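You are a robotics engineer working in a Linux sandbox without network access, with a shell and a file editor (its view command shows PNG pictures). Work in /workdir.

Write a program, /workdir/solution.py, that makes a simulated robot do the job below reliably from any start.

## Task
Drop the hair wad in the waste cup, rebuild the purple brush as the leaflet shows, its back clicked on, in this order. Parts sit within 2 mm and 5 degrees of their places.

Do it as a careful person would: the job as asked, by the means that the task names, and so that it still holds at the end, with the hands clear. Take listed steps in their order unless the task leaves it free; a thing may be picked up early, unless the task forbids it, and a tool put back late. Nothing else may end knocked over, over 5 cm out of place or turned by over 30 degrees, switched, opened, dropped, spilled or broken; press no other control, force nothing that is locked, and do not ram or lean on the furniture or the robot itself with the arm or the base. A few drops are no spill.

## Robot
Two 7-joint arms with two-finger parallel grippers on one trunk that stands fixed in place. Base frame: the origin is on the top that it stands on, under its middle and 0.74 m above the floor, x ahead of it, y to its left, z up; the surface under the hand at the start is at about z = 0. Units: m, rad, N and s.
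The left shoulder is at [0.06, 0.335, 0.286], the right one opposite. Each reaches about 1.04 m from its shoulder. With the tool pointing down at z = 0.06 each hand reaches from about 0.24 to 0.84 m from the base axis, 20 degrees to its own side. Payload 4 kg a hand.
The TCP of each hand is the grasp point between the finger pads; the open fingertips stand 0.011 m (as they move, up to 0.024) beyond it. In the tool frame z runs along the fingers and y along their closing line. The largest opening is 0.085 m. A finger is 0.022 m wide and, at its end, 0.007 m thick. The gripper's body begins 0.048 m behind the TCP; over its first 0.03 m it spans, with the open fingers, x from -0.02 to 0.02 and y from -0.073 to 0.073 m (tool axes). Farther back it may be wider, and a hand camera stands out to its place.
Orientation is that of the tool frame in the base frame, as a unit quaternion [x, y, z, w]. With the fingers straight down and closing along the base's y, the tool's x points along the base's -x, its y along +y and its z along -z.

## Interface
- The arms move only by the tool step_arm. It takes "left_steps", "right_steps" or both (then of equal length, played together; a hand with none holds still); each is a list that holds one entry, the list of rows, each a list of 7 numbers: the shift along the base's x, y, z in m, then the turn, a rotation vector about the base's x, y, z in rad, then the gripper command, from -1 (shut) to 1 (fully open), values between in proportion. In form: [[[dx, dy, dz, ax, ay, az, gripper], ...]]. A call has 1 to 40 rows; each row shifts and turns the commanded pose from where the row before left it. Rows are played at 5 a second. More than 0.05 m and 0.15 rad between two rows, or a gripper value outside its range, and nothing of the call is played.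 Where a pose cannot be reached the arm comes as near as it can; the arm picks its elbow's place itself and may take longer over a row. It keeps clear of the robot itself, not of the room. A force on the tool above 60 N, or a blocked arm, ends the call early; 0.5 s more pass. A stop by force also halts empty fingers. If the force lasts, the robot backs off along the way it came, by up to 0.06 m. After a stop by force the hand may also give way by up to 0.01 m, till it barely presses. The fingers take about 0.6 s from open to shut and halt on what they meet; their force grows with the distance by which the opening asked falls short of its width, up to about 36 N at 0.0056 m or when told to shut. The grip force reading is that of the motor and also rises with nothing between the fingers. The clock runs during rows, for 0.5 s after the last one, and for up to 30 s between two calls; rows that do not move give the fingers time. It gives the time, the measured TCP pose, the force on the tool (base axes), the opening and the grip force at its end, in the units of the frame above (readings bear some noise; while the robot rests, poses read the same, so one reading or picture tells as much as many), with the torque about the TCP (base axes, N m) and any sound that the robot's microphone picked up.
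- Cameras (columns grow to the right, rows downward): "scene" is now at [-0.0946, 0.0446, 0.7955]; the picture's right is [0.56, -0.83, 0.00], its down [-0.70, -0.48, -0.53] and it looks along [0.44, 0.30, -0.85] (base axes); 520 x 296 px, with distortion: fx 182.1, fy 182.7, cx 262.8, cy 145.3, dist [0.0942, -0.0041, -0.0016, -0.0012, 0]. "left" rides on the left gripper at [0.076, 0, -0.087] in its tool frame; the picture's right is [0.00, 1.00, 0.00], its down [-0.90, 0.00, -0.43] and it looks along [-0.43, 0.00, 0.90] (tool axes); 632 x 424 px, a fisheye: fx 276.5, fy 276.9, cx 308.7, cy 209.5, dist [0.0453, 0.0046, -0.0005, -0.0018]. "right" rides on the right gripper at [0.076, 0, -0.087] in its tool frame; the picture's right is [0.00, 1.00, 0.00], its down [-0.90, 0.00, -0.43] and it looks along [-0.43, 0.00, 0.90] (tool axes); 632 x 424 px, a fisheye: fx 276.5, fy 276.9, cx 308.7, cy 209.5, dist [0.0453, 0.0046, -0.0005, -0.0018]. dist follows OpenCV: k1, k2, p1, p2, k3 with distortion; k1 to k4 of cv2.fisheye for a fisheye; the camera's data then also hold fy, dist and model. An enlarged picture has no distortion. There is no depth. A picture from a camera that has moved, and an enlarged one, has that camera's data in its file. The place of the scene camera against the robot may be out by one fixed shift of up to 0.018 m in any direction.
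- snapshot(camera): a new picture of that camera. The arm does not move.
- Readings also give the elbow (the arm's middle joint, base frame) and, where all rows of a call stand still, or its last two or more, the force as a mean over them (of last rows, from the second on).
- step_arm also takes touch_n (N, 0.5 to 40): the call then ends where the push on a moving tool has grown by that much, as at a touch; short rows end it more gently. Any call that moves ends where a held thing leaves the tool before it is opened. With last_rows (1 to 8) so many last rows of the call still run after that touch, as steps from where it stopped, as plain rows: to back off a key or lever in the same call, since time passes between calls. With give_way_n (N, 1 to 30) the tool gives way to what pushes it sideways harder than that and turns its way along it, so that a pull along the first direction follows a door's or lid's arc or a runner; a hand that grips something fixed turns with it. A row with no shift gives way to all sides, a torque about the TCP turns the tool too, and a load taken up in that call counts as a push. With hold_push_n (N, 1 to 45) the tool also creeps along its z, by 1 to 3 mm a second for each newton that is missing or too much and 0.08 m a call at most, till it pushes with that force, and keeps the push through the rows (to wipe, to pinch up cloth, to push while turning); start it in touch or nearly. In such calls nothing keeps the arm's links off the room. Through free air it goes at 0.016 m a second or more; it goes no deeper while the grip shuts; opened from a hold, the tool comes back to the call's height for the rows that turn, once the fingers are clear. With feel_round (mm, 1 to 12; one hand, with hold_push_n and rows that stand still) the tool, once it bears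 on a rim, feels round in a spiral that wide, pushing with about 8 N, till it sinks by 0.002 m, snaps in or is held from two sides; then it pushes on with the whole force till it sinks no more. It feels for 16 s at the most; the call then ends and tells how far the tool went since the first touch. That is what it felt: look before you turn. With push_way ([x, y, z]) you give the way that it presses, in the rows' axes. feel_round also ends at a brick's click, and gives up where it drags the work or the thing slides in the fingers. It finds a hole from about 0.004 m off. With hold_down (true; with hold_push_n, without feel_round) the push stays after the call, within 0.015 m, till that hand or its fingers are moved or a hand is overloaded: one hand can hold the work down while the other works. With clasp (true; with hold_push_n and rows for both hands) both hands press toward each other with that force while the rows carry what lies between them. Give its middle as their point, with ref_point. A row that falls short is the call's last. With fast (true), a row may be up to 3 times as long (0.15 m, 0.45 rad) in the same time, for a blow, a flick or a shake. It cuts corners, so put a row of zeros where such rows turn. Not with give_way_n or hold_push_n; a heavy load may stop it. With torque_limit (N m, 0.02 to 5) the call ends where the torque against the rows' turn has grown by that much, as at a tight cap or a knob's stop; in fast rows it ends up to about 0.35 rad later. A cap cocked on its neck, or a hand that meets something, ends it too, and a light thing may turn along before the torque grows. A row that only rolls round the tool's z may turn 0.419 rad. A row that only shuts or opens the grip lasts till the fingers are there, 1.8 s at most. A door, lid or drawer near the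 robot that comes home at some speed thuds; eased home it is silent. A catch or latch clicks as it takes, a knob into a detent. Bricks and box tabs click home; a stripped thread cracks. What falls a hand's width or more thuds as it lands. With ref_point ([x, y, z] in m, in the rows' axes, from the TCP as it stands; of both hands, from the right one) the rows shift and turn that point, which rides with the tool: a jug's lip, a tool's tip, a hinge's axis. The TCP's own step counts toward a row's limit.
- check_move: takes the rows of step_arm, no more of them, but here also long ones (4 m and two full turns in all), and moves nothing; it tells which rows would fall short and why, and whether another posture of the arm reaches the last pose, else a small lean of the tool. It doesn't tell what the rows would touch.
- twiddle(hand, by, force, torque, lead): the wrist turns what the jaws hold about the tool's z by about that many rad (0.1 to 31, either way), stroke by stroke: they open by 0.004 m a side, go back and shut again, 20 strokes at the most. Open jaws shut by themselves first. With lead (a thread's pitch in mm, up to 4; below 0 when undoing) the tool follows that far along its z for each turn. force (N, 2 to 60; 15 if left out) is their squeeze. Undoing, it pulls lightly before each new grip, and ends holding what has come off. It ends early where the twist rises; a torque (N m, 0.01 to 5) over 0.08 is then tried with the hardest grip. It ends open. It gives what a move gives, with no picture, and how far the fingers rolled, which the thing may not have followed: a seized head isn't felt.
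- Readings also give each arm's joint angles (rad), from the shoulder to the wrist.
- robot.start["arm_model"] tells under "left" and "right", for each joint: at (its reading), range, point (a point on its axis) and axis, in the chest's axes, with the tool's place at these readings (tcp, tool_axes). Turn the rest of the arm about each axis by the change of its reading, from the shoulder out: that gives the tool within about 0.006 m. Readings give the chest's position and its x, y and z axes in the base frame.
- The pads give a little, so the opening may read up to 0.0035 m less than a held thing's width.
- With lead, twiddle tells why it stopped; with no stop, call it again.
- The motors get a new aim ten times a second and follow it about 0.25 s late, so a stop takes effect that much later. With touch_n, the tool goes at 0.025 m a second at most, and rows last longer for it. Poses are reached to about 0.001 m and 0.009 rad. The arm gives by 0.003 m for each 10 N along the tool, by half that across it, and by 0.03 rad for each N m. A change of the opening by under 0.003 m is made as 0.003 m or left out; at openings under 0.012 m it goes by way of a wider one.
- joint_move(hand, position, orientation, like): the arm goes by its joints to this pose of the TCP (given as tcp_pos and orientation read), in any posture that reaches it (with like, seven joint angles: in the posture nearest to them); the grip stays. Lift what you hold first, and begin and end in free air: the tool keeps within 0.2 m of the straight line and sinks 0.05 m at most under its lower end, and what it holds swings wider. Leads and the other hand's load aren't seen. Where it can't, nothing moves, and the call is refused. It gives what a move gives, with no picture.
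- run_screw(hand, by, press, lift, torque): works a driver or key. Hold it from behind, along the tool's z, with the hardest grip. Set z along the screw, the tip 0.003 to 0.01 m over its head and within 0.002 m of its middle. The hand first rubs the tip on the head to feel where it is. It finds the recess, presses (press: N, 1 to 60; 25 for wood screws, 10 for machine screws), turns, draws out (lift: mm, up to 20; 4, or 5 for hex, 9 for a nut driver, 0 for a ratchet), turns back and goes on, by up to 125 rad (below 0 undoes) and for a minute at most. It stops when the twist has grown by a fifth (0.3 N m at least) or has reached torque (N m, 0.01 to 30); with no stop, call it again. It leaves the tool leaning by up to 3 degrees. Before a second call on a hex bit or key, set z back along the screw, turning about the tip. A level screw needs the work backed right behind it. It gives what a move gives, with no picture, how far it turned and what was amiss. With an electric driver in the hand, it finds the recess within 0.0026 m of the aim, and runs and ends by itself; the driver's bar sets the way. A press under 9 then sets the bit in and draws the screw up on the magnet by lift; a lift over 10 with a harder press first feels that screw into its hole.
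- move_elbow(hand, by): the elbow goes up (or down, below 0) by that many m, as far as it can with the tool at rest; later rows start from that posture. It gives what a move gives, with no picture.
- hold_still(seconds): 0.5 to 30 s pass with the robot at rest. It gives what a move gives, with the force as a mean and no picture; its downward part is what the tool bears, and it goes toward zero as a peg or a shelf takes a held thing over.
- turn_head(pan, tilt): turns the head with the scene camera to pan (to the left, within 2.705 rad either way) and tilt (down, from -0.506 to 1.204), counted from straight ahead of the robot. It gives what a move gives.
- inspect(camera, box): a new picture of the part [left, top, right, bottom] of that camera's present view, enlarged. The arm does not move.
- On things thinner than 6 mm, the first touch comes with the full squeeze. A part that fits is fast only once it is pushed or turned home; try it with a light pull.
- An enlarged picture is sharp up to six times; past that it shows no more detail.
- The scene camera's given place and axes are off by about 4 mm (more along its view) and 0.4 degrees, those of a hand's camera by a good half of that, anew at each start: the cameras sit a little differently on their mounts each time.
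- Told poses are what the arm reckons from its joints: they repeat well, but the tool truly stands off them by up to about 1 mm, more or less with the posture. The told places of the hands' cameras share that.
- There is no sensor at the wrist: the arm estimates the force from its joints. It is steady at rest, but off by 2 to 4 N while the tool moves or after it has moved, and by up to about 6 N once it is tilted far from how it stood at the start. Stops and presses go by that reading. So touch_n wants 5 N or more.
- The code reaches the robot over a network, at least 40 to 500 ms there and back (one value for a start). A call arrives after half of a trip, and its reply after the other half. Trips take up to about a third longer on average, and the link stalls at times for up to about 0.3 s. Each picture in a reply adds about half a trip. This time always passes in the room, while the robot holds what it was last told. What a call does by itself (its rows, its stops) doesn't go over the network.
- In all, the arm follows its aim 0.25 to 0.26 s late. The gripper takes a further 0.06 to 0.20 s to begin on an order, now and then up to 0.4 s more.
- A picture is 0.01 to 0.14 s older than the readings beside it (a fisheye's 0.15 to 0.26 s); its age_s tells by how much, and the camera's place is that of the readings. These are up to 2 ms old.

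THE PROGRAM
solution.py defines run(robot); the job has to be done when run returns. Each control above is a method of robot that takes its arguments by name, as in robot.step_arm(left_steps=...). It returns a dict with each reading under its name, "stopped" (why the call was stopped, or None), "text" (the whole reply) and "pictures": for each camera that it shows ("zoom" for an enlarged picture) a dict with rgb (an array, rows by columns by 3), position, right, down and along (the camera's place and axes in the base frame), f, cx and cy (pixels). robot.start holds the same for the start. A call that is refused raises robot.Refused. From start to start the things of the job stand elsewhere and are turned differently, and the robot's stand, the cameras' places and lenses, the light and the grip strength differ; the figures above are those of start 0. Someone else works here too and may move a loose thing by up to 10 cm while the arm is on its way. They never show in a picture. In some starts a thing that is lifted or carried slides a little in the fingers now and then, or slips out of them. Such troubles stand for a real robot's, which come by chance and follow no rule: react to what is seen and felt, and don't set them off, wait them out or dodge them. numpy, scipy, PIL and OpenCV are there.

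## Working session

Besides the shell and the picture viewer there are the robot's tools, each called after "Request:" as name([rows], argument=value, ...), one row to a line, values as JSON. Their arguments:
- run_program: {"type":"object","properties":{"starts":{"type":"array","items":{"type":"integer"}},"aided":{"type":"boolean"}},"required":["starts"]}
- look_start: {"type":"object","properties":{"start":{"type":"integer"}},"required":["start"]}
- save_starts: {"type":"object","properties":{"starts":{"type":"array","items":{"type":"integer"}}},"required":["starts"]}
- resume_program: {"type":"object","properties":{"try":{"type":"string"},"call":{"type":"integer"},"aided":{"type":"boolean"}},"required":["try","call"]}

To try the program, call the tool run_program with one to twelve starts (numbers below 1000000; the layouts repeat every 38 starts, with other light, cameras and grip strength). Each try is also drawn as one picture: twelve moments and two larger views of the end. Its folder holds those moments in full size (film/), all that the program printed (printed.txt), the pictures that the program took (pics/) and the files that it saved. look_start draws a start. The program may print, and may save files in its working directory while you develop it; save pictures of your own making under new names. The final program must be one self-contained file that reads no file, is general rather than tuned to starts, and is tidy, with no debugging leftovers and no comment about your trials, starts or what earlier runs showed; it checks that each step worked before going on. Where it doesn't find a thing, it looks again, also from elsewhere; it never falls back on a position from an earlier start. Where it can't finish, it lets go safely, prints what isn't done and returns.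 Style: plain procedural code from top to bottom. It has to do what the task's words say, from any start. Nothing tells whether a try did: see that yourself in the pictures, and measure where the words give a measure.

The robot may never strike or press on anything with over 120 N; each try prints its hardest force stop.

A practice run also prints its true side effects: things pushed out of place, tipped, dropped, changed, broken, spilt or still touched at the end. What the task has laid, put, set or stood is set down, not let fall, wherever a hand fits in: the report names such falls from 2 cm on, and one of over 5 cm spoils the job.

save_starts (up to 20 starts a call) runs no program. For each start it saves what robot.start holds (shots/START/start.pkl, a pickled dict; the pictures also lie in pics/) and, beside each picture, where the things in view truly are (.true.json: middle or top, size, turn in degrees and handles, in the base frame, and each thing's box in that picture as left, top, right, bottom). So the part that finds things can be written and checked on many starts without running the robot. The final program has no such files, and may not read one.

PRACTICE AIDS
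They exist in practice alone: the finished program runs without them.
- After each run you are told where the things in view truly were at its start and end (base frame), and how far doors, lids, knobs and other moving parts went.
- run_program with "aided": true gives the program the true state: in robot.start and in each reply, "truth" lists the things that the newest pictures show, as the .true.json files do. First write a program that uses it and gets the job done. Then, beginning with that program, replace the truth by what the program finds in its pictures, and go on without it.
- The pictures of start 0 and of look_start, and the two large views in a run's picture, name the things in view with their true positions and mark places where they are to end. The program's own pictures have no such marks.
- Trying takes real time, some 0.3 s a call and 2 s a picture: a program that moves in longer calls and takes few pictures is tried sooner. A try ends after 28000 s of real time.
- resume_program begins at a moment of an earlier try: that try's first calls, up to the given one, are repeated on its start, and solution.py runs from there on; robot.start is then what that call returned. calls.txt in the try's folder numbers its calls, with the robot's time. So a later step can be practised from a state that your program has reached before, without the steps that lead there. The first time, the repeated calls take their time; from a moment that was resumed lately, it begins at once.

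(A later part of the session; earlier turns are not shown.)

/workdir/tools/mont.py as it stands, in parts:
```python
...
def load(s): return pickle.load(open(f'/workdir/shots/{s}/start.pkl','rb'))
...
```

View /workdir/view/m_b.png

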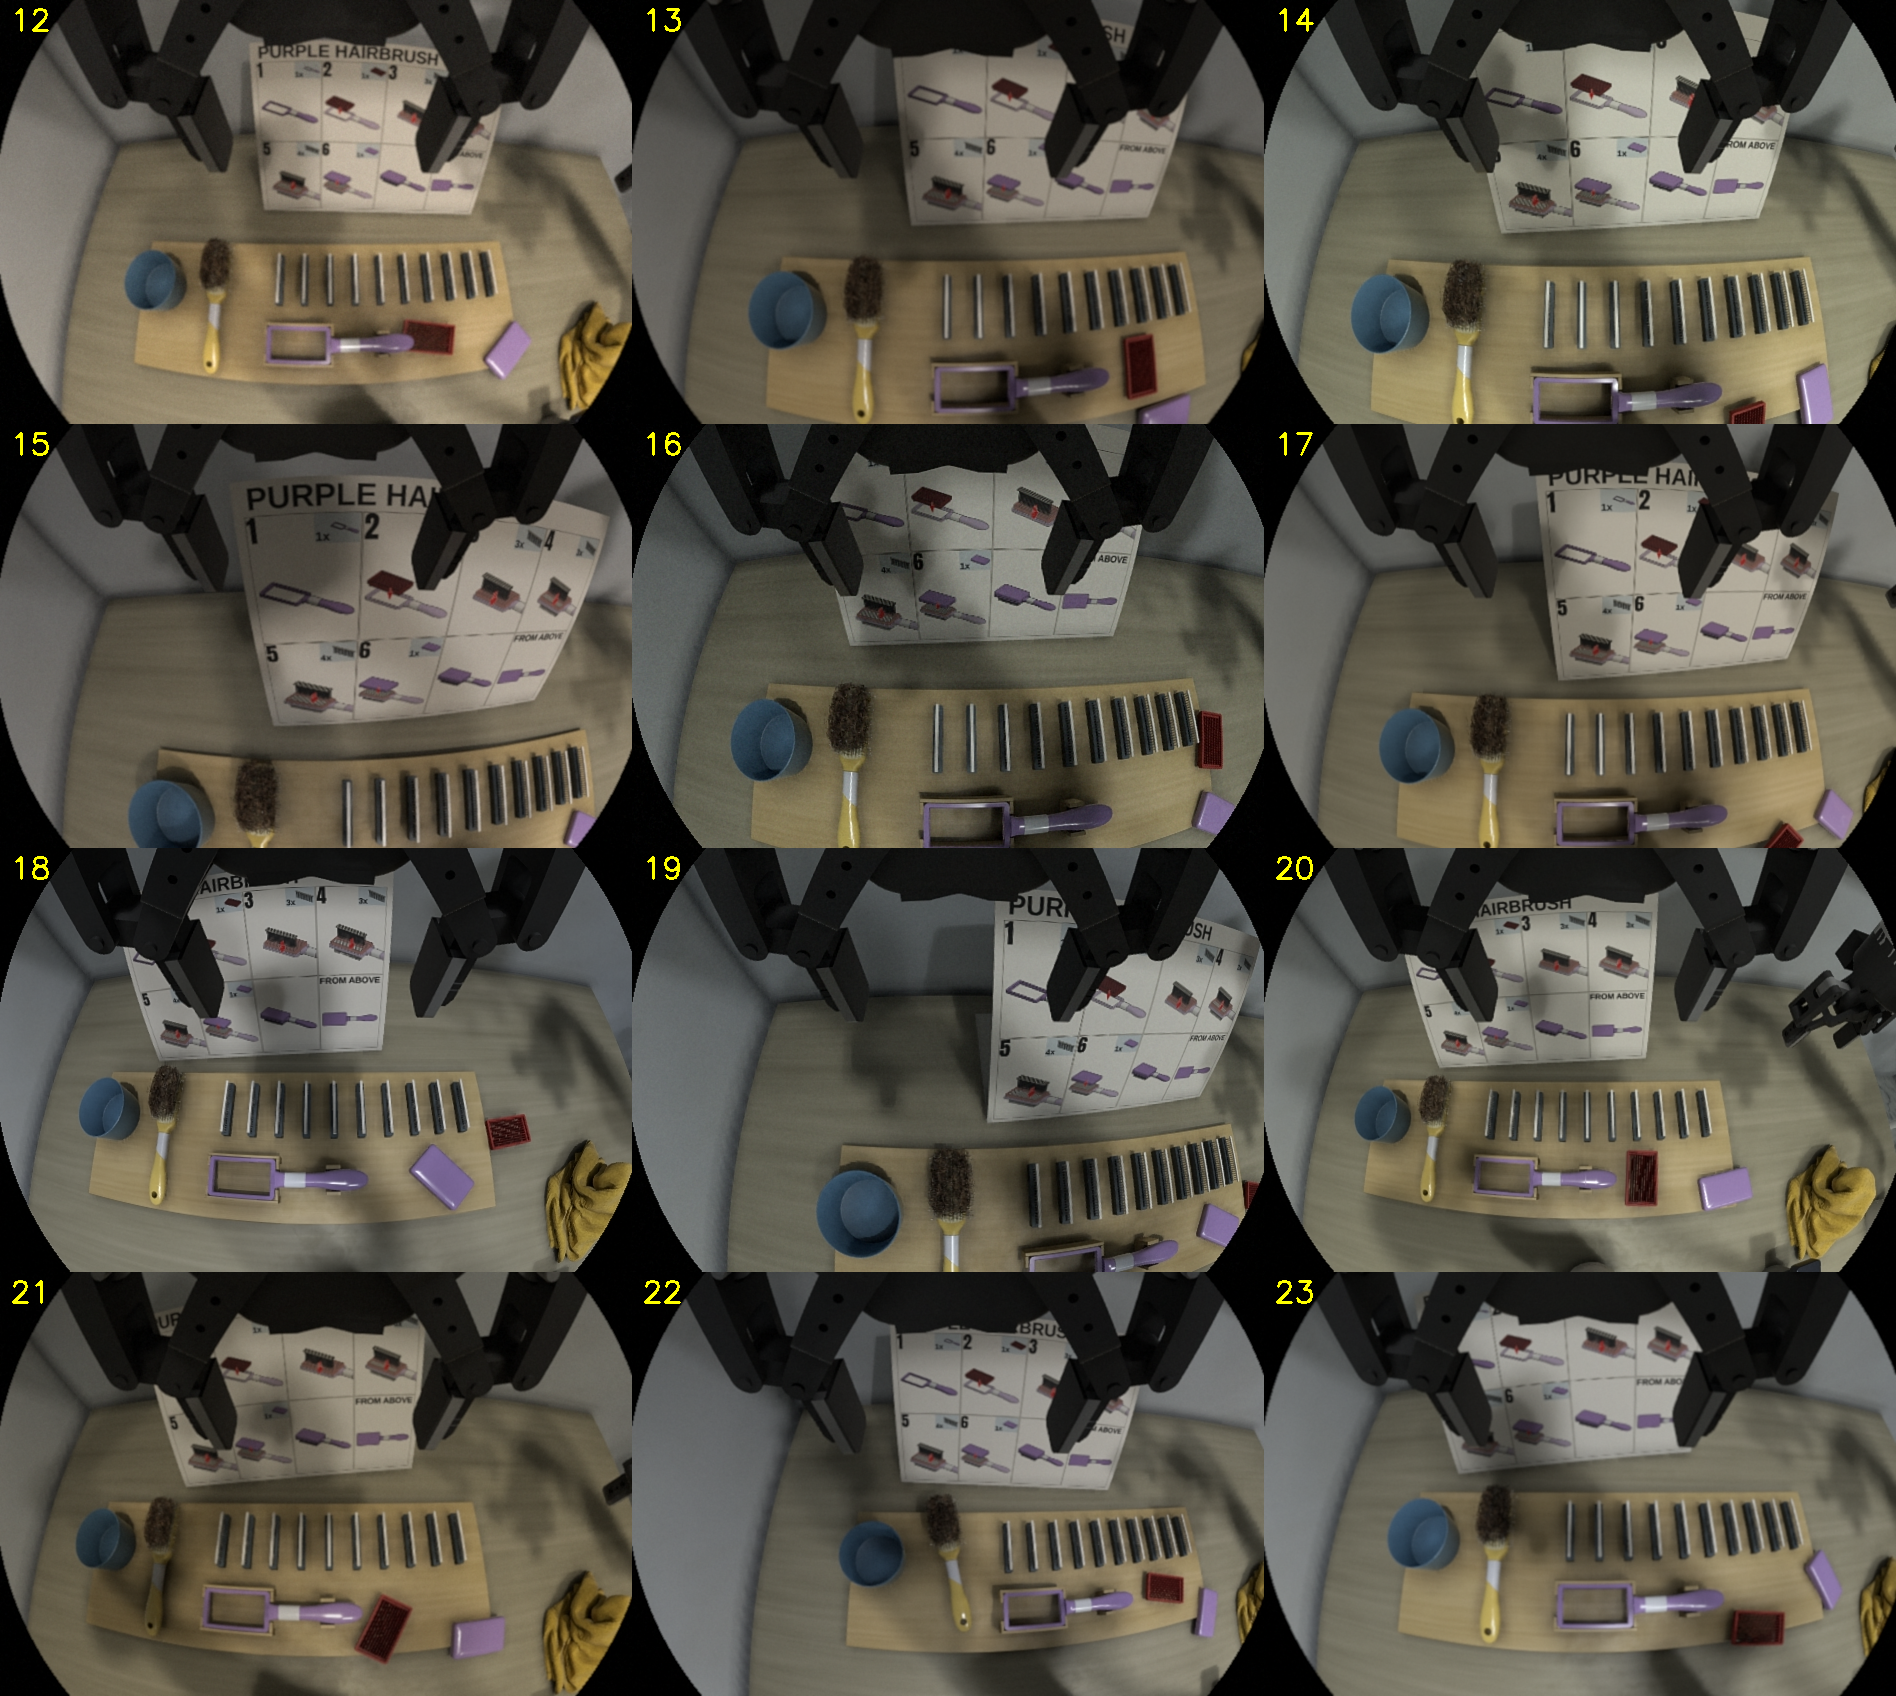

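View /workdir/view/m_c.png

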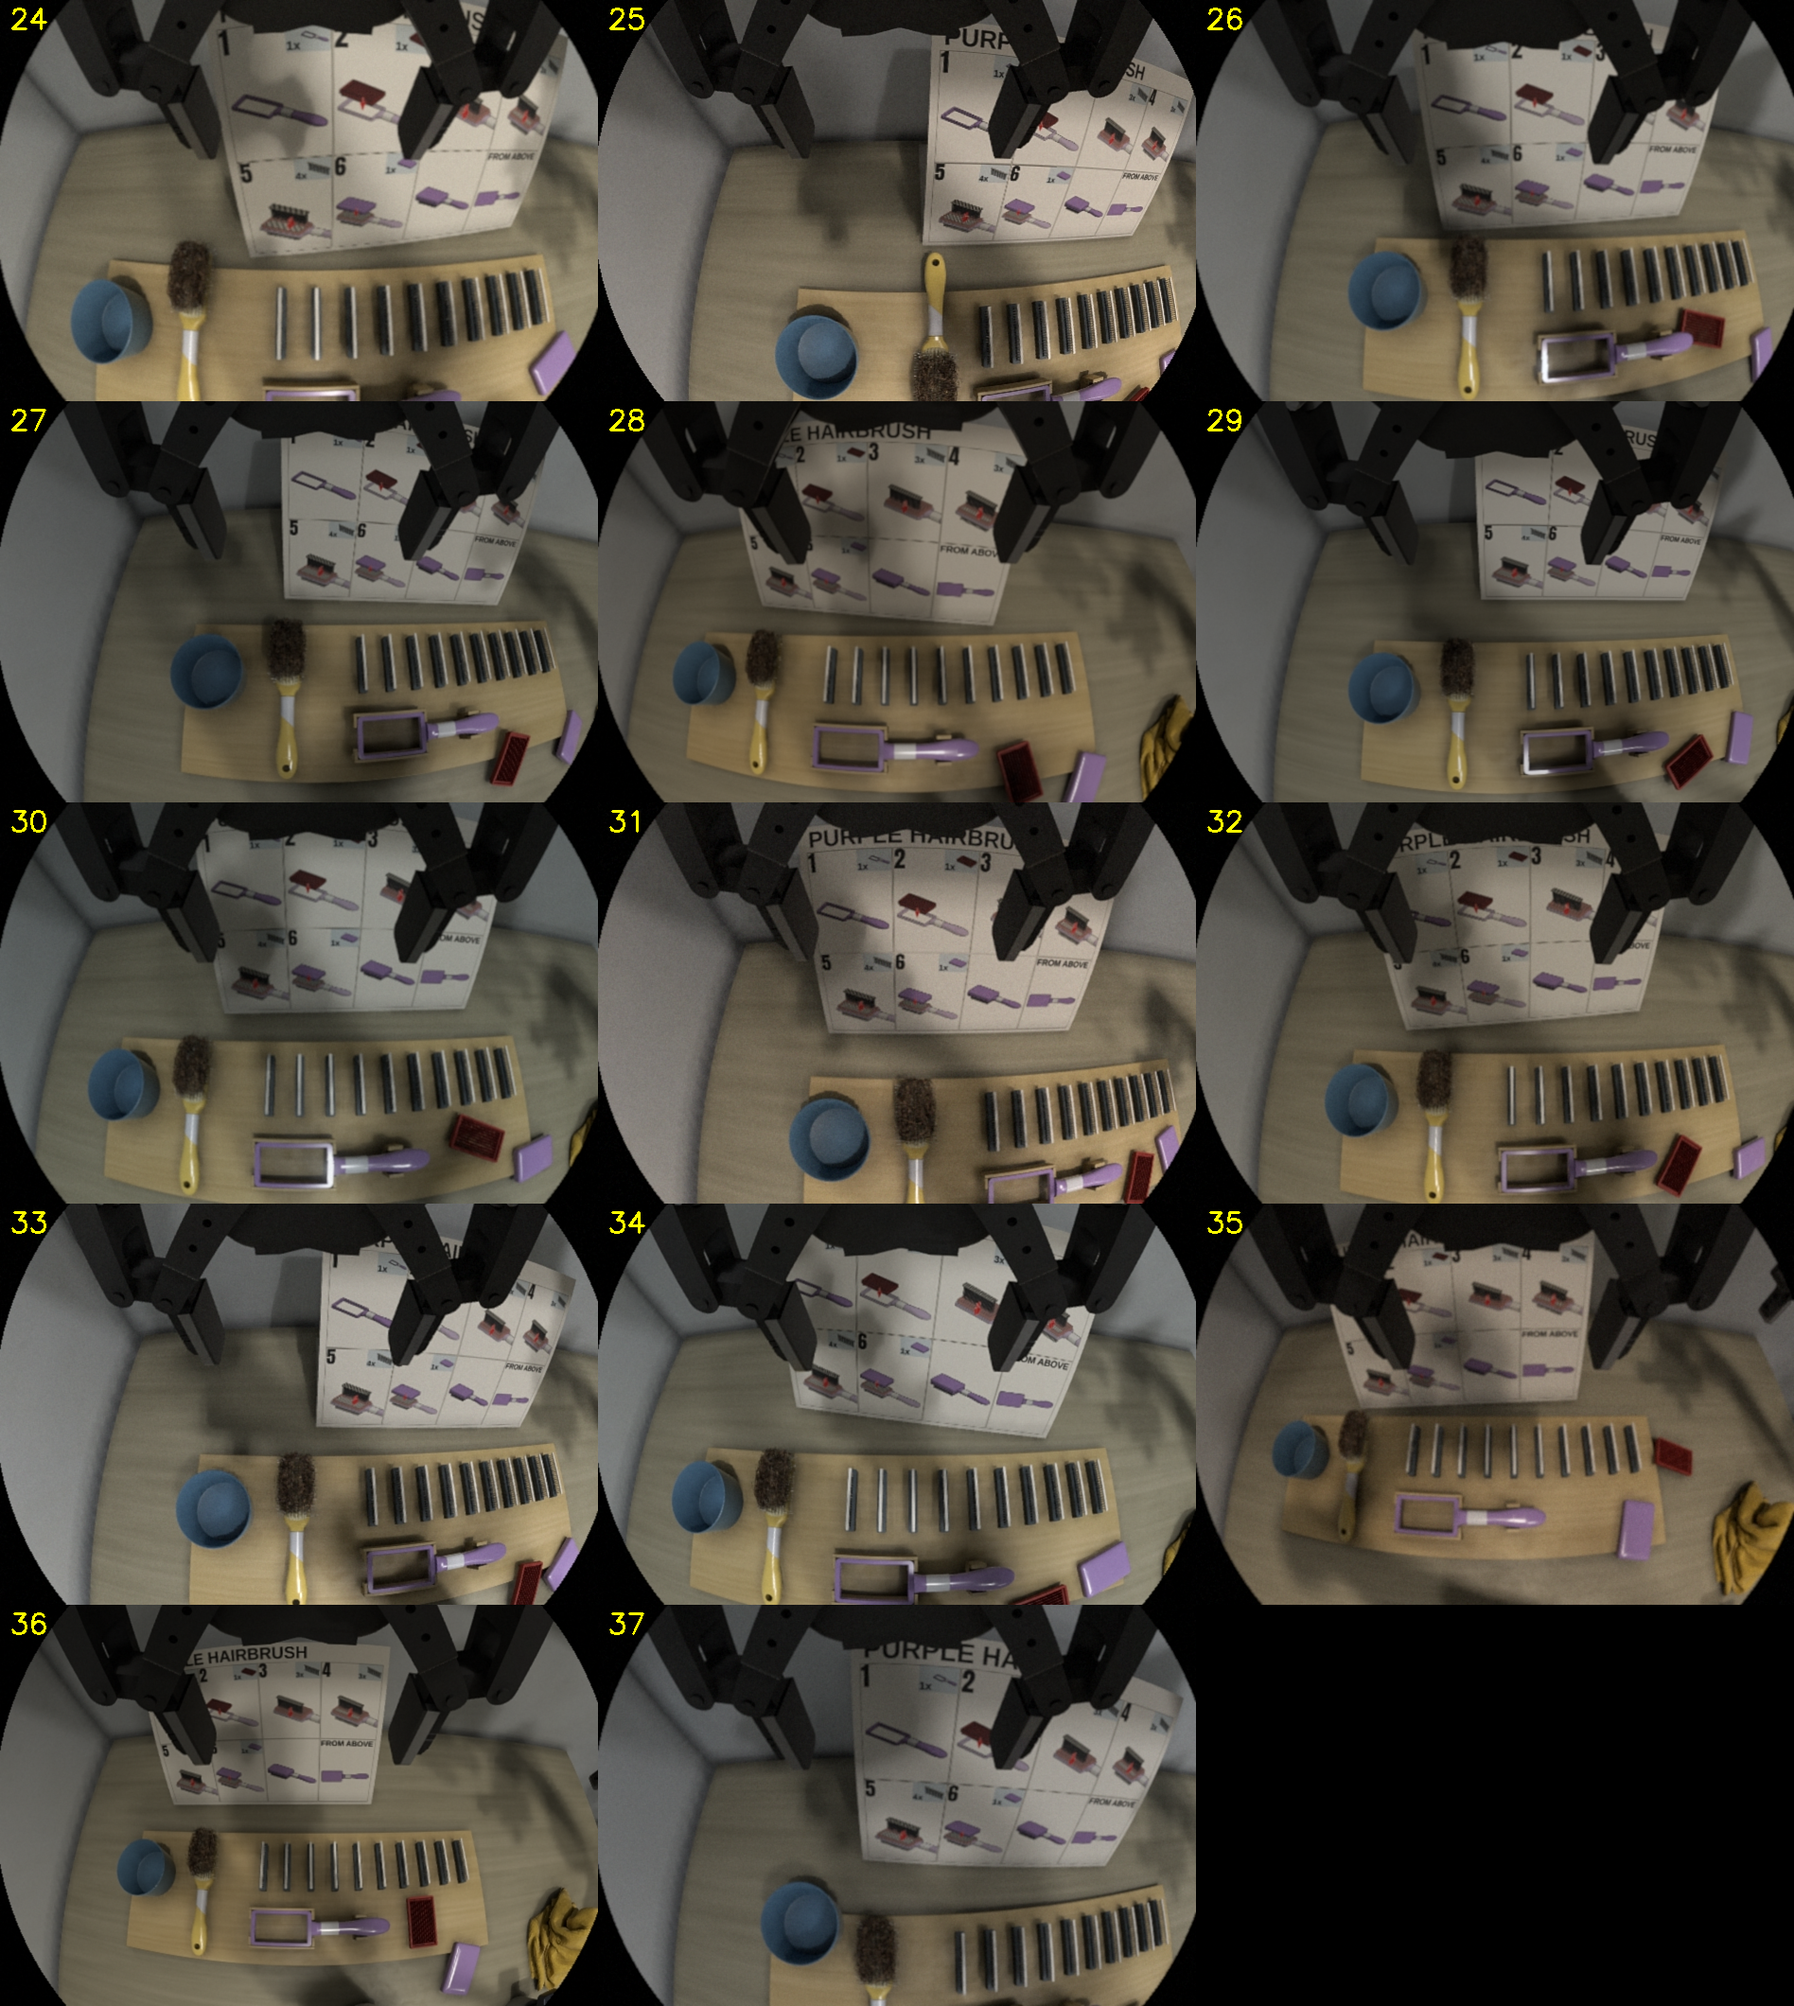

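```bash
cd /workdir; python3 - <<'E'
import json
seen=set()
for s in (5,9,4,12):
  for c in ('scene','left','right'):
    for t in json.load(open(f'/workdir/shots/{s}/pics/000_{c}.true.json'))['things']:
        if (t['name'],'top' in t) not in seen: seen.add((t['name'],'top' in t)); print(s,t)
E
cat > tools/explib.py <<'E'
import numpy as np, cv2, pickle, json
from scipy.spatial.transform import Rotation as Rot
DOWN = Rot.from_quat([0,1,0,0])
S = {}
def note(r):
    S['r']=r
    return r
def pose(h):
    r=S['r']; return np.array(r[h+'_tcp_pos'],float), Rot.from_quat(r[h+'_orientation'])
def ori(yaw=0,pitch=0,roll=0):
    return Rot.from_euler('z',yaw,degrees=True)*Rot.from_euler('y',pitch,degrees=True)*Rot.from_euler('x',roll,degrees=True)*DOWN
def go(robot,h,p,R,g=1,step=0.045,extra=0,**kw):
    p0,R0=pose(h)
    d=np.array(p)-p0; w=(R*R0.inv()).as_rotvec()
    n=int(max(1,np.ceil(np.linalg.norm(d)/step),np.ceil(np.linalg.norm(w)/0.14)))
    rows=[[*(d/n),*(w/n),g] for _ in range(n)]+[[0,0,0,0,0,0,g]]*extra
    rows=[[float(x) for x in r] for r in rows]
    for i in range(0,len(rows),40):
        r=note(robot.step_arm(**{h+'_steps':[rows[i:i+40]]},**kw))
        if r['stopped']: break
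    p1,R1=pose(h)
    print('go',h,np.round(p,4),'->',p1,'rot err',round((R1*R.inv()).magnitude(),4),'F',r[h+'_force'],'w',r[h+'_gripper_width'],r[h+'_grasp_force'],'stop',r['stopped'],'t',r['clock'])
    return r
def save(name,pic):
    cv2.imwrite(name+'.png',pic['rgb'][...,::-1])
    pickle.dump(pic,open(name+'.pkl','wb'))
def zoom(robot,cam,box,name):
    r=robot.inspect(camera=cam,box=box); save(name,r['pictures']['zoom']); return r
def snap(robot,cam,name):
    r=robot.snapshot(camera=cam); save(name,r['pictures'][cam]); return r
E
cat > tools/e1.py <<'E'
def run(robot):
    note(robot.start)
    print(robot.start['truth'])
    r=go(robot,'left',[0.42,0.42,0.25],ori(0,-35))
    print(r['text']); print(r.keys(), r['pictures'].keys())
    snap(robot,'left','leaf')
    r=zoom(robot,'left',[150,20,480,260],'leafz')
    print(r['text']); print({k:(v if k!='rgb' else v.shape) for k,v in r['pictures']['zoom'].items()})
    r=go(robot,'left',[0.30,0.455,0.13],ori(0,0))
    snap(robot,'left','frame')
    zoom(robot,'left',[180,20,440,200],'framez')
    r=go(robot,'left',[0.28,0.25,0.11],ori(0,0))
    snap(robot,'left','cush')
    zoom(robot,'left',[180,0,440,200],'cushz')
    r=go(robot,'left',[0.35,0.28,0.11],ori(90,0))
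    snap(robot,'left','rows')
    zoom(robot,'left',[180,60,440,260],'rowsz')
E
cat tools/explib.py tools/e1.py > solution.py
```

```text
5 {'name': 'hair wad', 'centre': [0.373, 0.615, 0.051], 'size': [0.083, 0.049, 0.021], 'yaw': 0.0, 'tilt': 0, 'foot_top_z': [0.04, 0.061], 'box': [192, 88, 209, 105]}
5 {'name': 'waste cup', 'top': [0.33, 0.723, 0.016], 'size': [0.065, 0.065], 'yaw': -90.0}
5 {'name': 'red brush cushion', 'centre': [0.196, 0.231, 0.02], 'size': [0.091, 0.052, 0.016], 'yaw': 163.0, 'tilt': 0, 'foot_top_z': [0.012, 0.028], 'box': [242, 157, 268, 182]}
5 {'name': 'pin row', 'centre': [0.352, 0.505, 0.027], 'size': [0.082, 0.004, 0.031], 'yaw': 0.0, 'tilt': 0, 'foot_top_z': [0.012, 0.043], 'box': [213, 103, 225, 118]}
5 {'name': 'purple brush back', 'centre': [0.236, 0.068, 0.018], 'size': [0.098, 0.058, 0.014], 'yaw': 160.0, 'tilt': 14, 'foot_top_z': [0.0, 0.035], 'box': [285, 168, 313, 196]}
5 {'name': 'purple brush handle', 'centre': [0.245, 0.405, 0.043], 'size': [0.227, 0.058, 0.018], 'yaw': -90.0, 'tilt': 0, 'foot_top_z': [0.034, 0.052], 'box': [197, 122, 248, 152]}
5 {'name': 'brush leaflet', 'centre': [0.559, 0.389, 0.133], 'size': [0.42, 0.193, 0.265], 'yaw': -90.0, 'tilt': 0, 'foot_top_z': [0.0, 0.265], 'box': [217, 19, 327, 127]}
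9 {'name': 'brush board', 'centre': [0.3, 0.425, 0.023], 'size': [0.7, 0.24, 0.046], 'yaw': -90.0, 'tilt': 0, 'foot_top_z': [0.0, 0.046], 'box': [205, 91, 322, 186]}
4 {'name': 'waste cup', 'centre': [0.33, 0.723, 0.042], 'size': [0.104, 0.104, 0.06], 'yaw': -90.0, 'tilt': 0, 'foot_top_z': [0.012, 0.072]}
```

Request:
run_program(starts=[0], aided=true)

```text
start 0: the program ran to its end; ended at 11 s after 12 calls; force stops 0; side effects: none; picture: runs/004_start0/film.png
truly, at the start (base frame, m): hair wad middle [0.373, 0.615, 0.051], turned 0.0 degrees; waste cup top [0.33, 0.723, 0.016], turned -90.0 degrees; red brush cushion middle [0.198, 0.26, 0.02], turned 165.0 degrees; pin row middle [0.352, 0.505, 0.027], turned 0.0 degrees; pin row middle [0.352, 0.463, 0.027], turned 0.0 degrees; pin row middle [0.352, 0.421, 0.027], turned 0.0 degrees; pin row middle [0.352, 0.379, 0.027], turned 0.0 degrees; pin row middle [0.352, 0.337, 0.027], turned 0.0 degrees; pin row middle [0.352, 0.295, 0.027], turned 0.0 degrees; pin row middle [0.352, 0.253, 0.027], turned 0.0 degrees; pin row middle [0.352, 0.211, 0.027], turned 0.0 degrees; pin row middle [0.352, 0.169, 0.027], turned 0.0 degrees; pin row middle [0.352, 0.127, 0.027], turned 0.0 degrees; purple brush back middle [0.211, 0.145, 0.019], turned -118.0 degrees; hairbrush middle [0.3, 0.615, 0.029], turned 0.0 degrees; brush leaflet middle [0.578, 0.422, 0.133], turned -91.0 degrees
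truly, at the end (base frame, m): hair wad middle [0.373, 0.615, 0.051], turned 0.0 degrees; red brush cushion middle [0.198, 0.26, 0.02], turned 165.0 degrees; pin row middle [0.352, 0.505, 0.027], turned 0.0 degrees; pin row middle [0.352, 0.463, 0.027], turned 0.0 degrees; pin row middle [0.352, 0.421, 0.027], turned 0.0 degrees; pin row middle [0.352, 0.379, 0.027], turned 0.0 degrees; pin row middle [0.352, 0.337, 0.027], turned 0.0 degrees; pin row middle [0.352, 0.295, 0.027], turned 0.0 degrees; pin row middle [0.352, 0.253, 0.027], turned 0.0 degrees; pin row middle [0.352, 0.211, 0.027], turned 0.0 degrees; pin row middle [0.352, 0.169, 0.027], turned 0.0 degrees; pin row middle [0.352, 0.127, 0.027], turned 0.0 degrees; purple brush back middle [0.211, 0.145, 0.019], turned -118.0 degrees; purple brush handle middle [0.245, 0.405, 0.043], turned -90.0 degrees; brush board middle [0.3, 0.425, 0.023], turned -90.0 degrees; brush leaflet middle [0.578, 0.422, 0.133], turned -91.0 degrees
, 0.043]}, {'name': 'purple brush back', 'centre': [0.211, 0.145, 0.019], 'size': [0.098, 0.058, 0.014], 'yaw': -118.0, 'tilt': 0, 'foot_top_z': [0.012, 0.026]}, {'name': 'hairbrush', 'centre': [0.3, 0.615, 0.029], 'size': [0.224, 0.056, 0.033], 'yaw': 0.0, 'tilt': 0, 'foot_top_z': [0.012, 0.045]}, {'name': 'brush leaflet', 'centre': [0.578, 0.422, 0.133], 'size': [0.42, 0.193, 0.265], 'yaw': -91.0, 'tilt': 0, 'foot_top_z': [0.0, 0.265]}]
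go left [0.42 0.42 0.25] -> [0.4198 0.4211 0.2502] rot err 0.0056 F [-1.2, 0.9, -0.2] w 0.0852 0.0 stop None t 1.8
clock: 1.8
left_tcp_pos: [0.4198, 0.4211, 0.2502]
left_orientation: [-0.002, 0.954, 0.001, 0.299]
left_force: [-1.2, 0.9, -0.2]
left_ft_torque: [-0.23, -0.02, -0.14]
left_gripper_width: 0.0852
left_grasp_force: 0.0
left_joint angles: [0.152, -0.126, 0.557, 2.367, -0.496, 0.358, -2.306]
left_elbow: [0.012, 0.344, 0.7039]
right_tcp_pos: [0.374, 0.0411, 0.2634]
right_orientation: [0.001, 1.0, 0.0, 0.001]
right_force: [0.1, 0.1, -0.3]
right_ft_torque: [-0.01, 0.0, 0.0]
right_gripper_width: 0.0852
right_grasp_force: 0.0
right_joint angles: [0.866, 0.456, 0.0, 1.408, 0.0, 1.278, 2.274]
right_elbow: [0.1841, -0.1931, 0.6639]
left joints allow a turn about the tool's z of: [6.283, -0.873]
chest position: [0.0001, -0.0, 0.2859]
chest axes: [[1.0, 0.0, 0.0], [0.0, 1.0, 0.0], [0.0, 0.0, 1.0]]
head pan, tilt: [0.599, 1.011]
dict_keys(['stopped', 'text', 'clock', 'left_tcp_pos', 'left_orientation', 'left_force', 'left_ft_torque', 'left_gripper_width', 'left_grasp_force', 'left_joint angles', 'left_elbow', 'right_tcp_pos', 'right_orientation', 'right_force', 'right_ft_torque', 'right_gripper_width', 'right_grasp_force', 'right_joint angles', 'right_elbow', "left joints allow a turn about the tool's z of", 'chest position', 'chest axes', 'head pan, tilt', 'truth', 'pictures']) dict_keys([])
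1.45 times; it has an f, cx and cy of its own
{'position': array([0.3085, 0.4202, 0.279 ]), 'right': array([-0.0046,  1.    , -0.0023]), 'down': array([0.4948, 0.0043, 0.8691]), 'along': array([ 0.8691,  0.0029, -0.4948]), 'f': 400.5, 'cx': 300.3, 'cy': 457.3, 'age_s': 0.202, 'rgb': (632, 632, 3)}
go left [0.3   0.455 0.13 ] -> [0.2995 0.4547 0.1309] rot err 0.0075 F [0.5, 0.1, 2.0] w 0.0852 0.1 stop None t 4.3
go left [0.28 0.25 0.11] -> [0.2805 0.2495 0.1089] rot err 0.0049 F [-0.2, 0.8, 1.3] w 0.0852 0.1 stop None t 7.1
go left [0.35 0.28 0.11] -> [0.3283 0.2704 0.1105] rot err 0.4814 F [0.5, -1.2, -0.5] w 0.0852 0.0 stop None t 10.4
```

```bash
cd /workdir; ls -R runs/004_start0 | head -50; cat runs/004_start0/calls.txt | cut -c1-200
```

```text
runs/004_start0:
calls.txt
cush.pkl
cush.png
cushz.pkl
cushz.png
film
film.png
frame.pkl
frame.png
framez.pkl
framez.png
leaf.pkl
leaf.png
leafz.pkl
leafz.png
pics
printed.txt
rows.pkl
rows.png
rowsz.pkl
rowsz.png
solution.py

runs/004_start0/film:
00_0s.png
01_0s.png
02_0s.png
03_7s.png
04_7s.png
05_7s.png
06_7s.png
07_7s.png
08_7s.png
09_11s.png
10_11s.png
11_11s.png

runs/004_start0/pics:
000_left.json
000_left.png
000_right.json
000_right.png
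000_scene.json
000_scene.png
002_left.json
002_left.png
003_zoom.json
003_zoom.png
005_left.json
1 1.8 s step_arm
2 2.1 s snapshot
3 2.4 s inspect
4 4.3 s step_arm
5 4.6 s snapshot
6 5.0 s inspect
7 7.1 s step_arm
8 7.3 s snapshot
9 7.7 s inspect
10 10.4 s step_arm
11 10.7 s snapshot
12 11.1 s inspect
```

View /workdir/runs/004_start0/leafz.png

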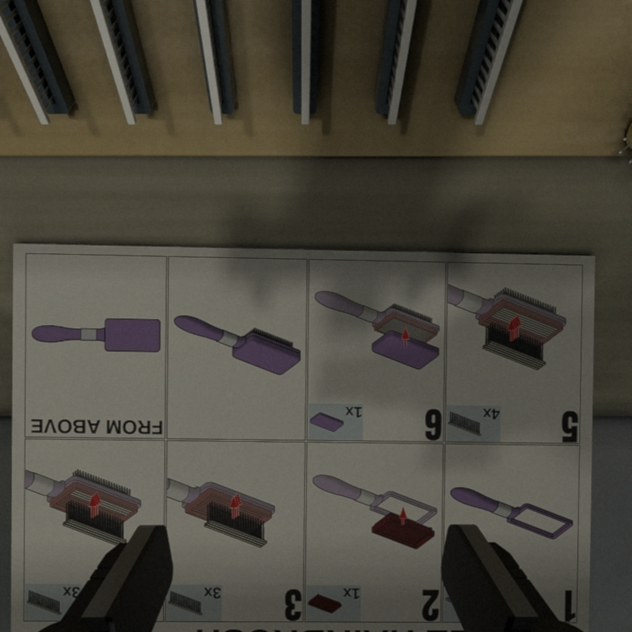

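View /workdir/runs/004_start0/framez.png

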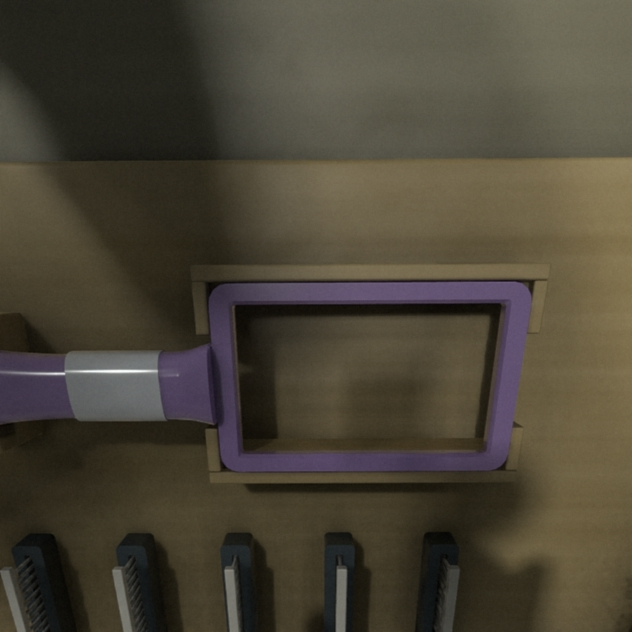

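View /workdir/runs/004_start0/cushz.png

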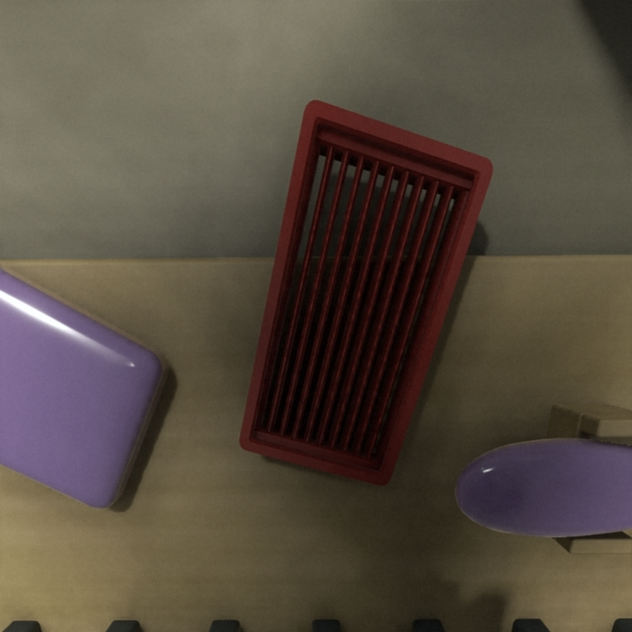

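View /workdir/runs/004_start0/rowsz.png

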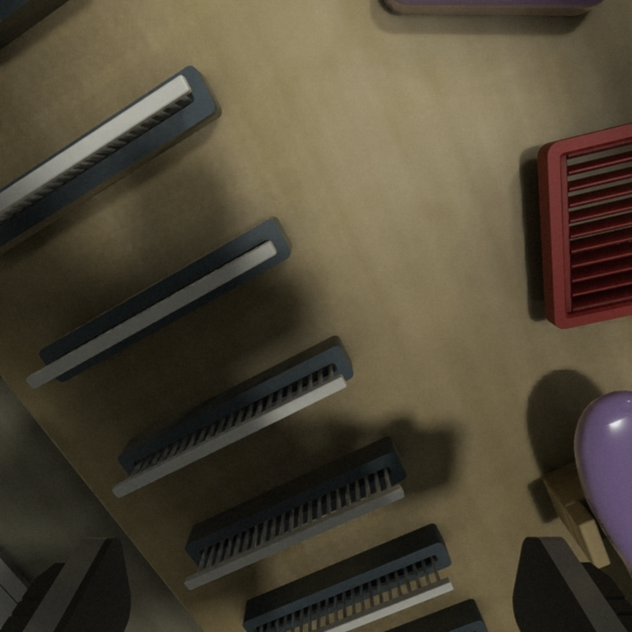

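```bash
cd /workdir; cat >> tools/explib.py <<'E'
def project(pic,P):
    P=np.atleast_2d(np.array(P,float))-pic['position']
    x,y,z=P@pic['right'],P@pic['down'],P@pic['along']
    if pic.get('model')=='fisheye':
        r=np.hypot(x,y)+1e-12; th=np.arctan2(r,z); k=pic['dist']
        d=th*(1+k[0]*th**2+k[1]*th**4+k[2]*th**6+k[3]*th**8)/r
        return np.c_[pic['cx']+pic['f']*x*d,pic['cy']+pic['fy']*y*d]
    return np.c_[pic['cx']+pic['f']*x/z,pic['cy']+pic['f']*y/z]
def campic(robot,h):
    p,R=pose(h); s=robot.start; R0=Rot.from_quat(s[h+'_orientation']); p0=np.array(s[h+'_tcp_pos'])
    c=dict(s['pictures'][h]); D=R*R0.inv()
    c['position']=p+D.apply(c['position']-p0)
    for k in ('right','down','along'): c[k]=D.apply(c[k])
    return c
def zoomat(robot,h,P,half,name):
    u,v=project(campic(robot,h),P)[0]
    u=min(max(u,half),632-half); v=min(max(v,half),424-half)
    r=zoom(robot,h,[int(u-half),int(v-half),int(u+half),int(v+half)],name)
    print(name,r['text'])
    return r
E
cat > tools/e2.py <<'E'
def run(robot):
    note(robot.start)
    r=go(robot,'left',[0.44,0.42,0.22],ori(0,-35),extra=2)
    c=campic(robot,'left')
    zoom(robot,'left',[140,190,310,360],'leaf1')
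    zoom(robot,'left',[290,190,460,360],'leaf2')
    zoom(robot,'left',[290,90,460,260],'leaf3')
    r=go(robot,'left',[0.352,0.5,0.15],ori(-90,0),extra=2)
    r=go(robot,'left',[0.352,0.5,0.09],Rot.from_euler('x',-30,degrees=True)*ori(-90,0),extra=2)
    zoomat(robot,'left',[0.352,0.505,0.03],100,'rowside')
    r=go(robot,'left',[0.352,0.5,0.15],ori(-90,0),extra=2)
    r=go(robot,'left',[0.245,0.46,0.085],ori(-90,0),extra=2)
    zoomat(robot,'left',[0.245,0.47,0.045],110,'frame2')
    r=go(robot,'left',[0.245,0.3,0.12],ori(-15,0),extra=2)
    d=np.array([np.cos(np.radians(-15)),np.sin(np.radians(-15)),0])
    c=np.array([0.198,0.26,0.028])
    r=go(robot,'left',c+d*0.065+[0,0,0.04],ori(-15,0),extra=2)
    zoomat(robot,'left',c,110,'cush2')
    zoomat(robot,'left',c+0.03*d,60,'cush3')
    r=go(robot,'left',[0.245,0.3,0.12],ori(-105,0),extra=2)
    r=go(robot,'left',c+[0,0,0.04],Rot.from_rotvec(-d*0.75)*ori(-105,0),extra=2)
    zoomat(robot,'left',c,110,'cush4')
    zoomat(robot,'left',[0.211,0.145,0.019],60,'back1')
E
cat tools/explib.py tools/e2.py > solution.py
```

```text
(no output)
```

Request:
run_program(starts=[0])

```text
start 0: the program ran to its end; ended at 24 s after 18 calls; force stops 0; side effects: none; picture: runs/005_start0/film.png
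truly, at the start (base frame, m): hair wad middle [0.373, 0.615, 0.051], turned 0.0 degrees; waste cup top [0.33, 0.723, 0.016], turned -90.0 degrees; red brush cushion middle [0.198, 0.26, 0.02], turned 165.0 degrees; pin row middle [0.352, 0.505, 0.027], turned 0.0 degrees; pin row middle [0.352, 0.463, 0.027], turned 0.0 degrees; pin row middle [0.352, 0.421, 0.027], turned 0.0 degrees; pin row middle [0.352, 0.379, 0.027], turned 0.0 degrees; pin row middle [0.352, 0.337, 0.027], turned 0.0 degrees; pin row middle [0.352, 0.295, 0.027], turned 0.0 degrees; pin row middle [0.352, 0.253, 0.027], turned 0.0 degrees; pin row middle [0.352, 0.211, 0.027], turned 0.0 degrees; pin row middle [0.352, 0.169, 0.027], turned 0.0 degrees; pin row middle [0.352, 0.127, 0.027], turned 0.0 degrees; purple brush back middle [0.211, 0.145, 0.019], turned -118.0 degrees; hairbrush middle [0.3, 0.615, 0.029], turned 0.0 degrees; brush leaflet middle [0.578, 0.422, 0.133], turned -91.0 degrees
truly, at the end (base frame, m): hair wad middle [0.373, 0.615, 0.051], turned 0.0 degrees; waste cup top [0.33, 0.723, 0.016], turned -90.0 degrees; red brush cushion middle [0.198, 0.26, 0.02], turned 165.0 degrees; pin row middle [0.352, 0.505, 0.027], turned 0.0 degrees; pin row middle [0.352, 0.463, 0.027], turned 0.0 degrees; pin row middle [0.352, 0.421, 0.027], turned 0.0 degrees; pin row middle [0.352, 0.379, 0.027], turned 0.0 degrees; pin row middle [0.352, 0.337, 0.027], turned 0.0 degrees; pin row middle [0.352, 0.295, 0.027], turned 0.0 degrees; pin row middle [0.352, 0.253, 0.027], turned 0.0 degrees; pin row middle [0.352, 0.211, 0.027], turned 0.0 degrees; pin row middle [0.352, 0.169, 0.027], turned 0.0 degrees; pin row middle [0.352, 0.127, 0.027], turned 0.0 degrees; purple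 brush back middle [0.211, 0.145, 0.019], turned -118.0 degrees; purple brush handle middle [0.245, 0.405, 0.043], turned -90.0 degrees; brush board middle [0.3, 0.425, 0.023], turned -90.0 degrees
go left [0.44 0.42 0.22] -> [0.4395 0.4202 0.2201] rot err 0.0004 F [0.9, 0.6, 1.4] w 0.0852 0.1 stop None t 2.9
go left [0.352 0.5   0.15 ] -> [0.3525 0.4995 0.1512] rot err 0.0072 F [0.0, -0.8, 1.3] w 0.0852 0.1 stop None t 7.6
go left [0.352 0.5   0.09 ] -> [0.352  0.5    0.0899] rot err 0.0052 F [0.6, 0.1, 0.6] w 0.0852 0.1 stop None t 9.5
rowside 2.79 times; it has an f, cx and cy of its own
go left [0.352 0.5   0.15 ] -> [0.3519 0.4999 0.15  ] rot err 0.004 F [-0.4, -0.1, -1.4] w 0.0852 0.1 stop None t 11.8
go left [0.245 0.46  0.085] -> [0.2447 0.46   0.0847] rot err 0.0063 F [1.5, 0.7, -0.8] w 0.0852 0.1 stop None t 13.6
frame2 2.59 times; it has an f, cx and cy of its own
go left [0.245 0.3   0.12 ] -> [0.2469 0.3968 0.0998] rot err 0.7837 F [-0.6, 0.4, 0.3] w 0.0852 0.0 stop None t 18.0
go left [0.2608 0.2432 0.068 ] -> [0.2484 0.3888 0.0987] rot err 0.7416 F [-0.8, 2.3, -0.8] w 0.0852 0.1 stop None t 19.0
cush2 1.71 times; it has an f, cx and cy of its own
cush3 3.87 times; it has an f, cx and cy of its own
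go left [0.245 0.3   0.12 ] -> [0.2447 0.2993 0.1195] rot err 0.0067 F [0.5, 1.5, 0.1] w 0.0852 0.1 stop None t 22.1
go left [0.198 0.26  0.068] -> [0.2415 0.2962 0.1159] rot err 0.6824 F [0.1, 2.0, -0.1] w 0.0852 0.0 stop None t 23.1
cush4 2.45 times; it has an f, cx and cy of its own
back1 4.35 times; it has an f, cx and cy of its own
```

```bash
cd /workdir; cat > tools/cat.py <<'E'
import sys, cv2, numpy as np
out=sys.argv[1]; cols=int(sys.argv[2]); gam=float(sys.argv[3]); size=int(sys.argv[4])
ims=[]
for f in sys.argv[5:]:
    im=cv2.imread(f.rstrip('!'))
    if f.endswith('!'): im=im[::-1,::-1]
    im=(255*(im/255.)**gam).astype(np.uint8)
    s=size/im.shape[1]; im=cv2.resize(im,None,fx=s,fy=s,interpolation=cv2.INTER_AREA if s<1 else cv2.INTER_CUBIC)
    cv2.putText(im,f.split('/')[-1].split('.')[0],(4,14),0,0.45,(0,255,255),1)
    ims.append(im)
H=max(i.shape[0] for i in ims)
ims=[np.pad(i,((0,H-i.shape[0]),(0,size-i.shape[1]),(0,0))) for i in ims]
while len(ims)%cols: ims.append(ims[0]*0)
cv2.imwrite(out,np.vstack([np.hstack(ims[i:i+cols]) for i in range(0,len(ims),cols)]))
E
R=runs/005_start0; python3 tools/cat.py view/a.png 3 0.6 600 $R/leaf1.png! $R/leaf2.png! $R/leaf3.png! $R/rowside.png! $R/frame2.png $R/back1.png!
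```

```text
(no output)
```

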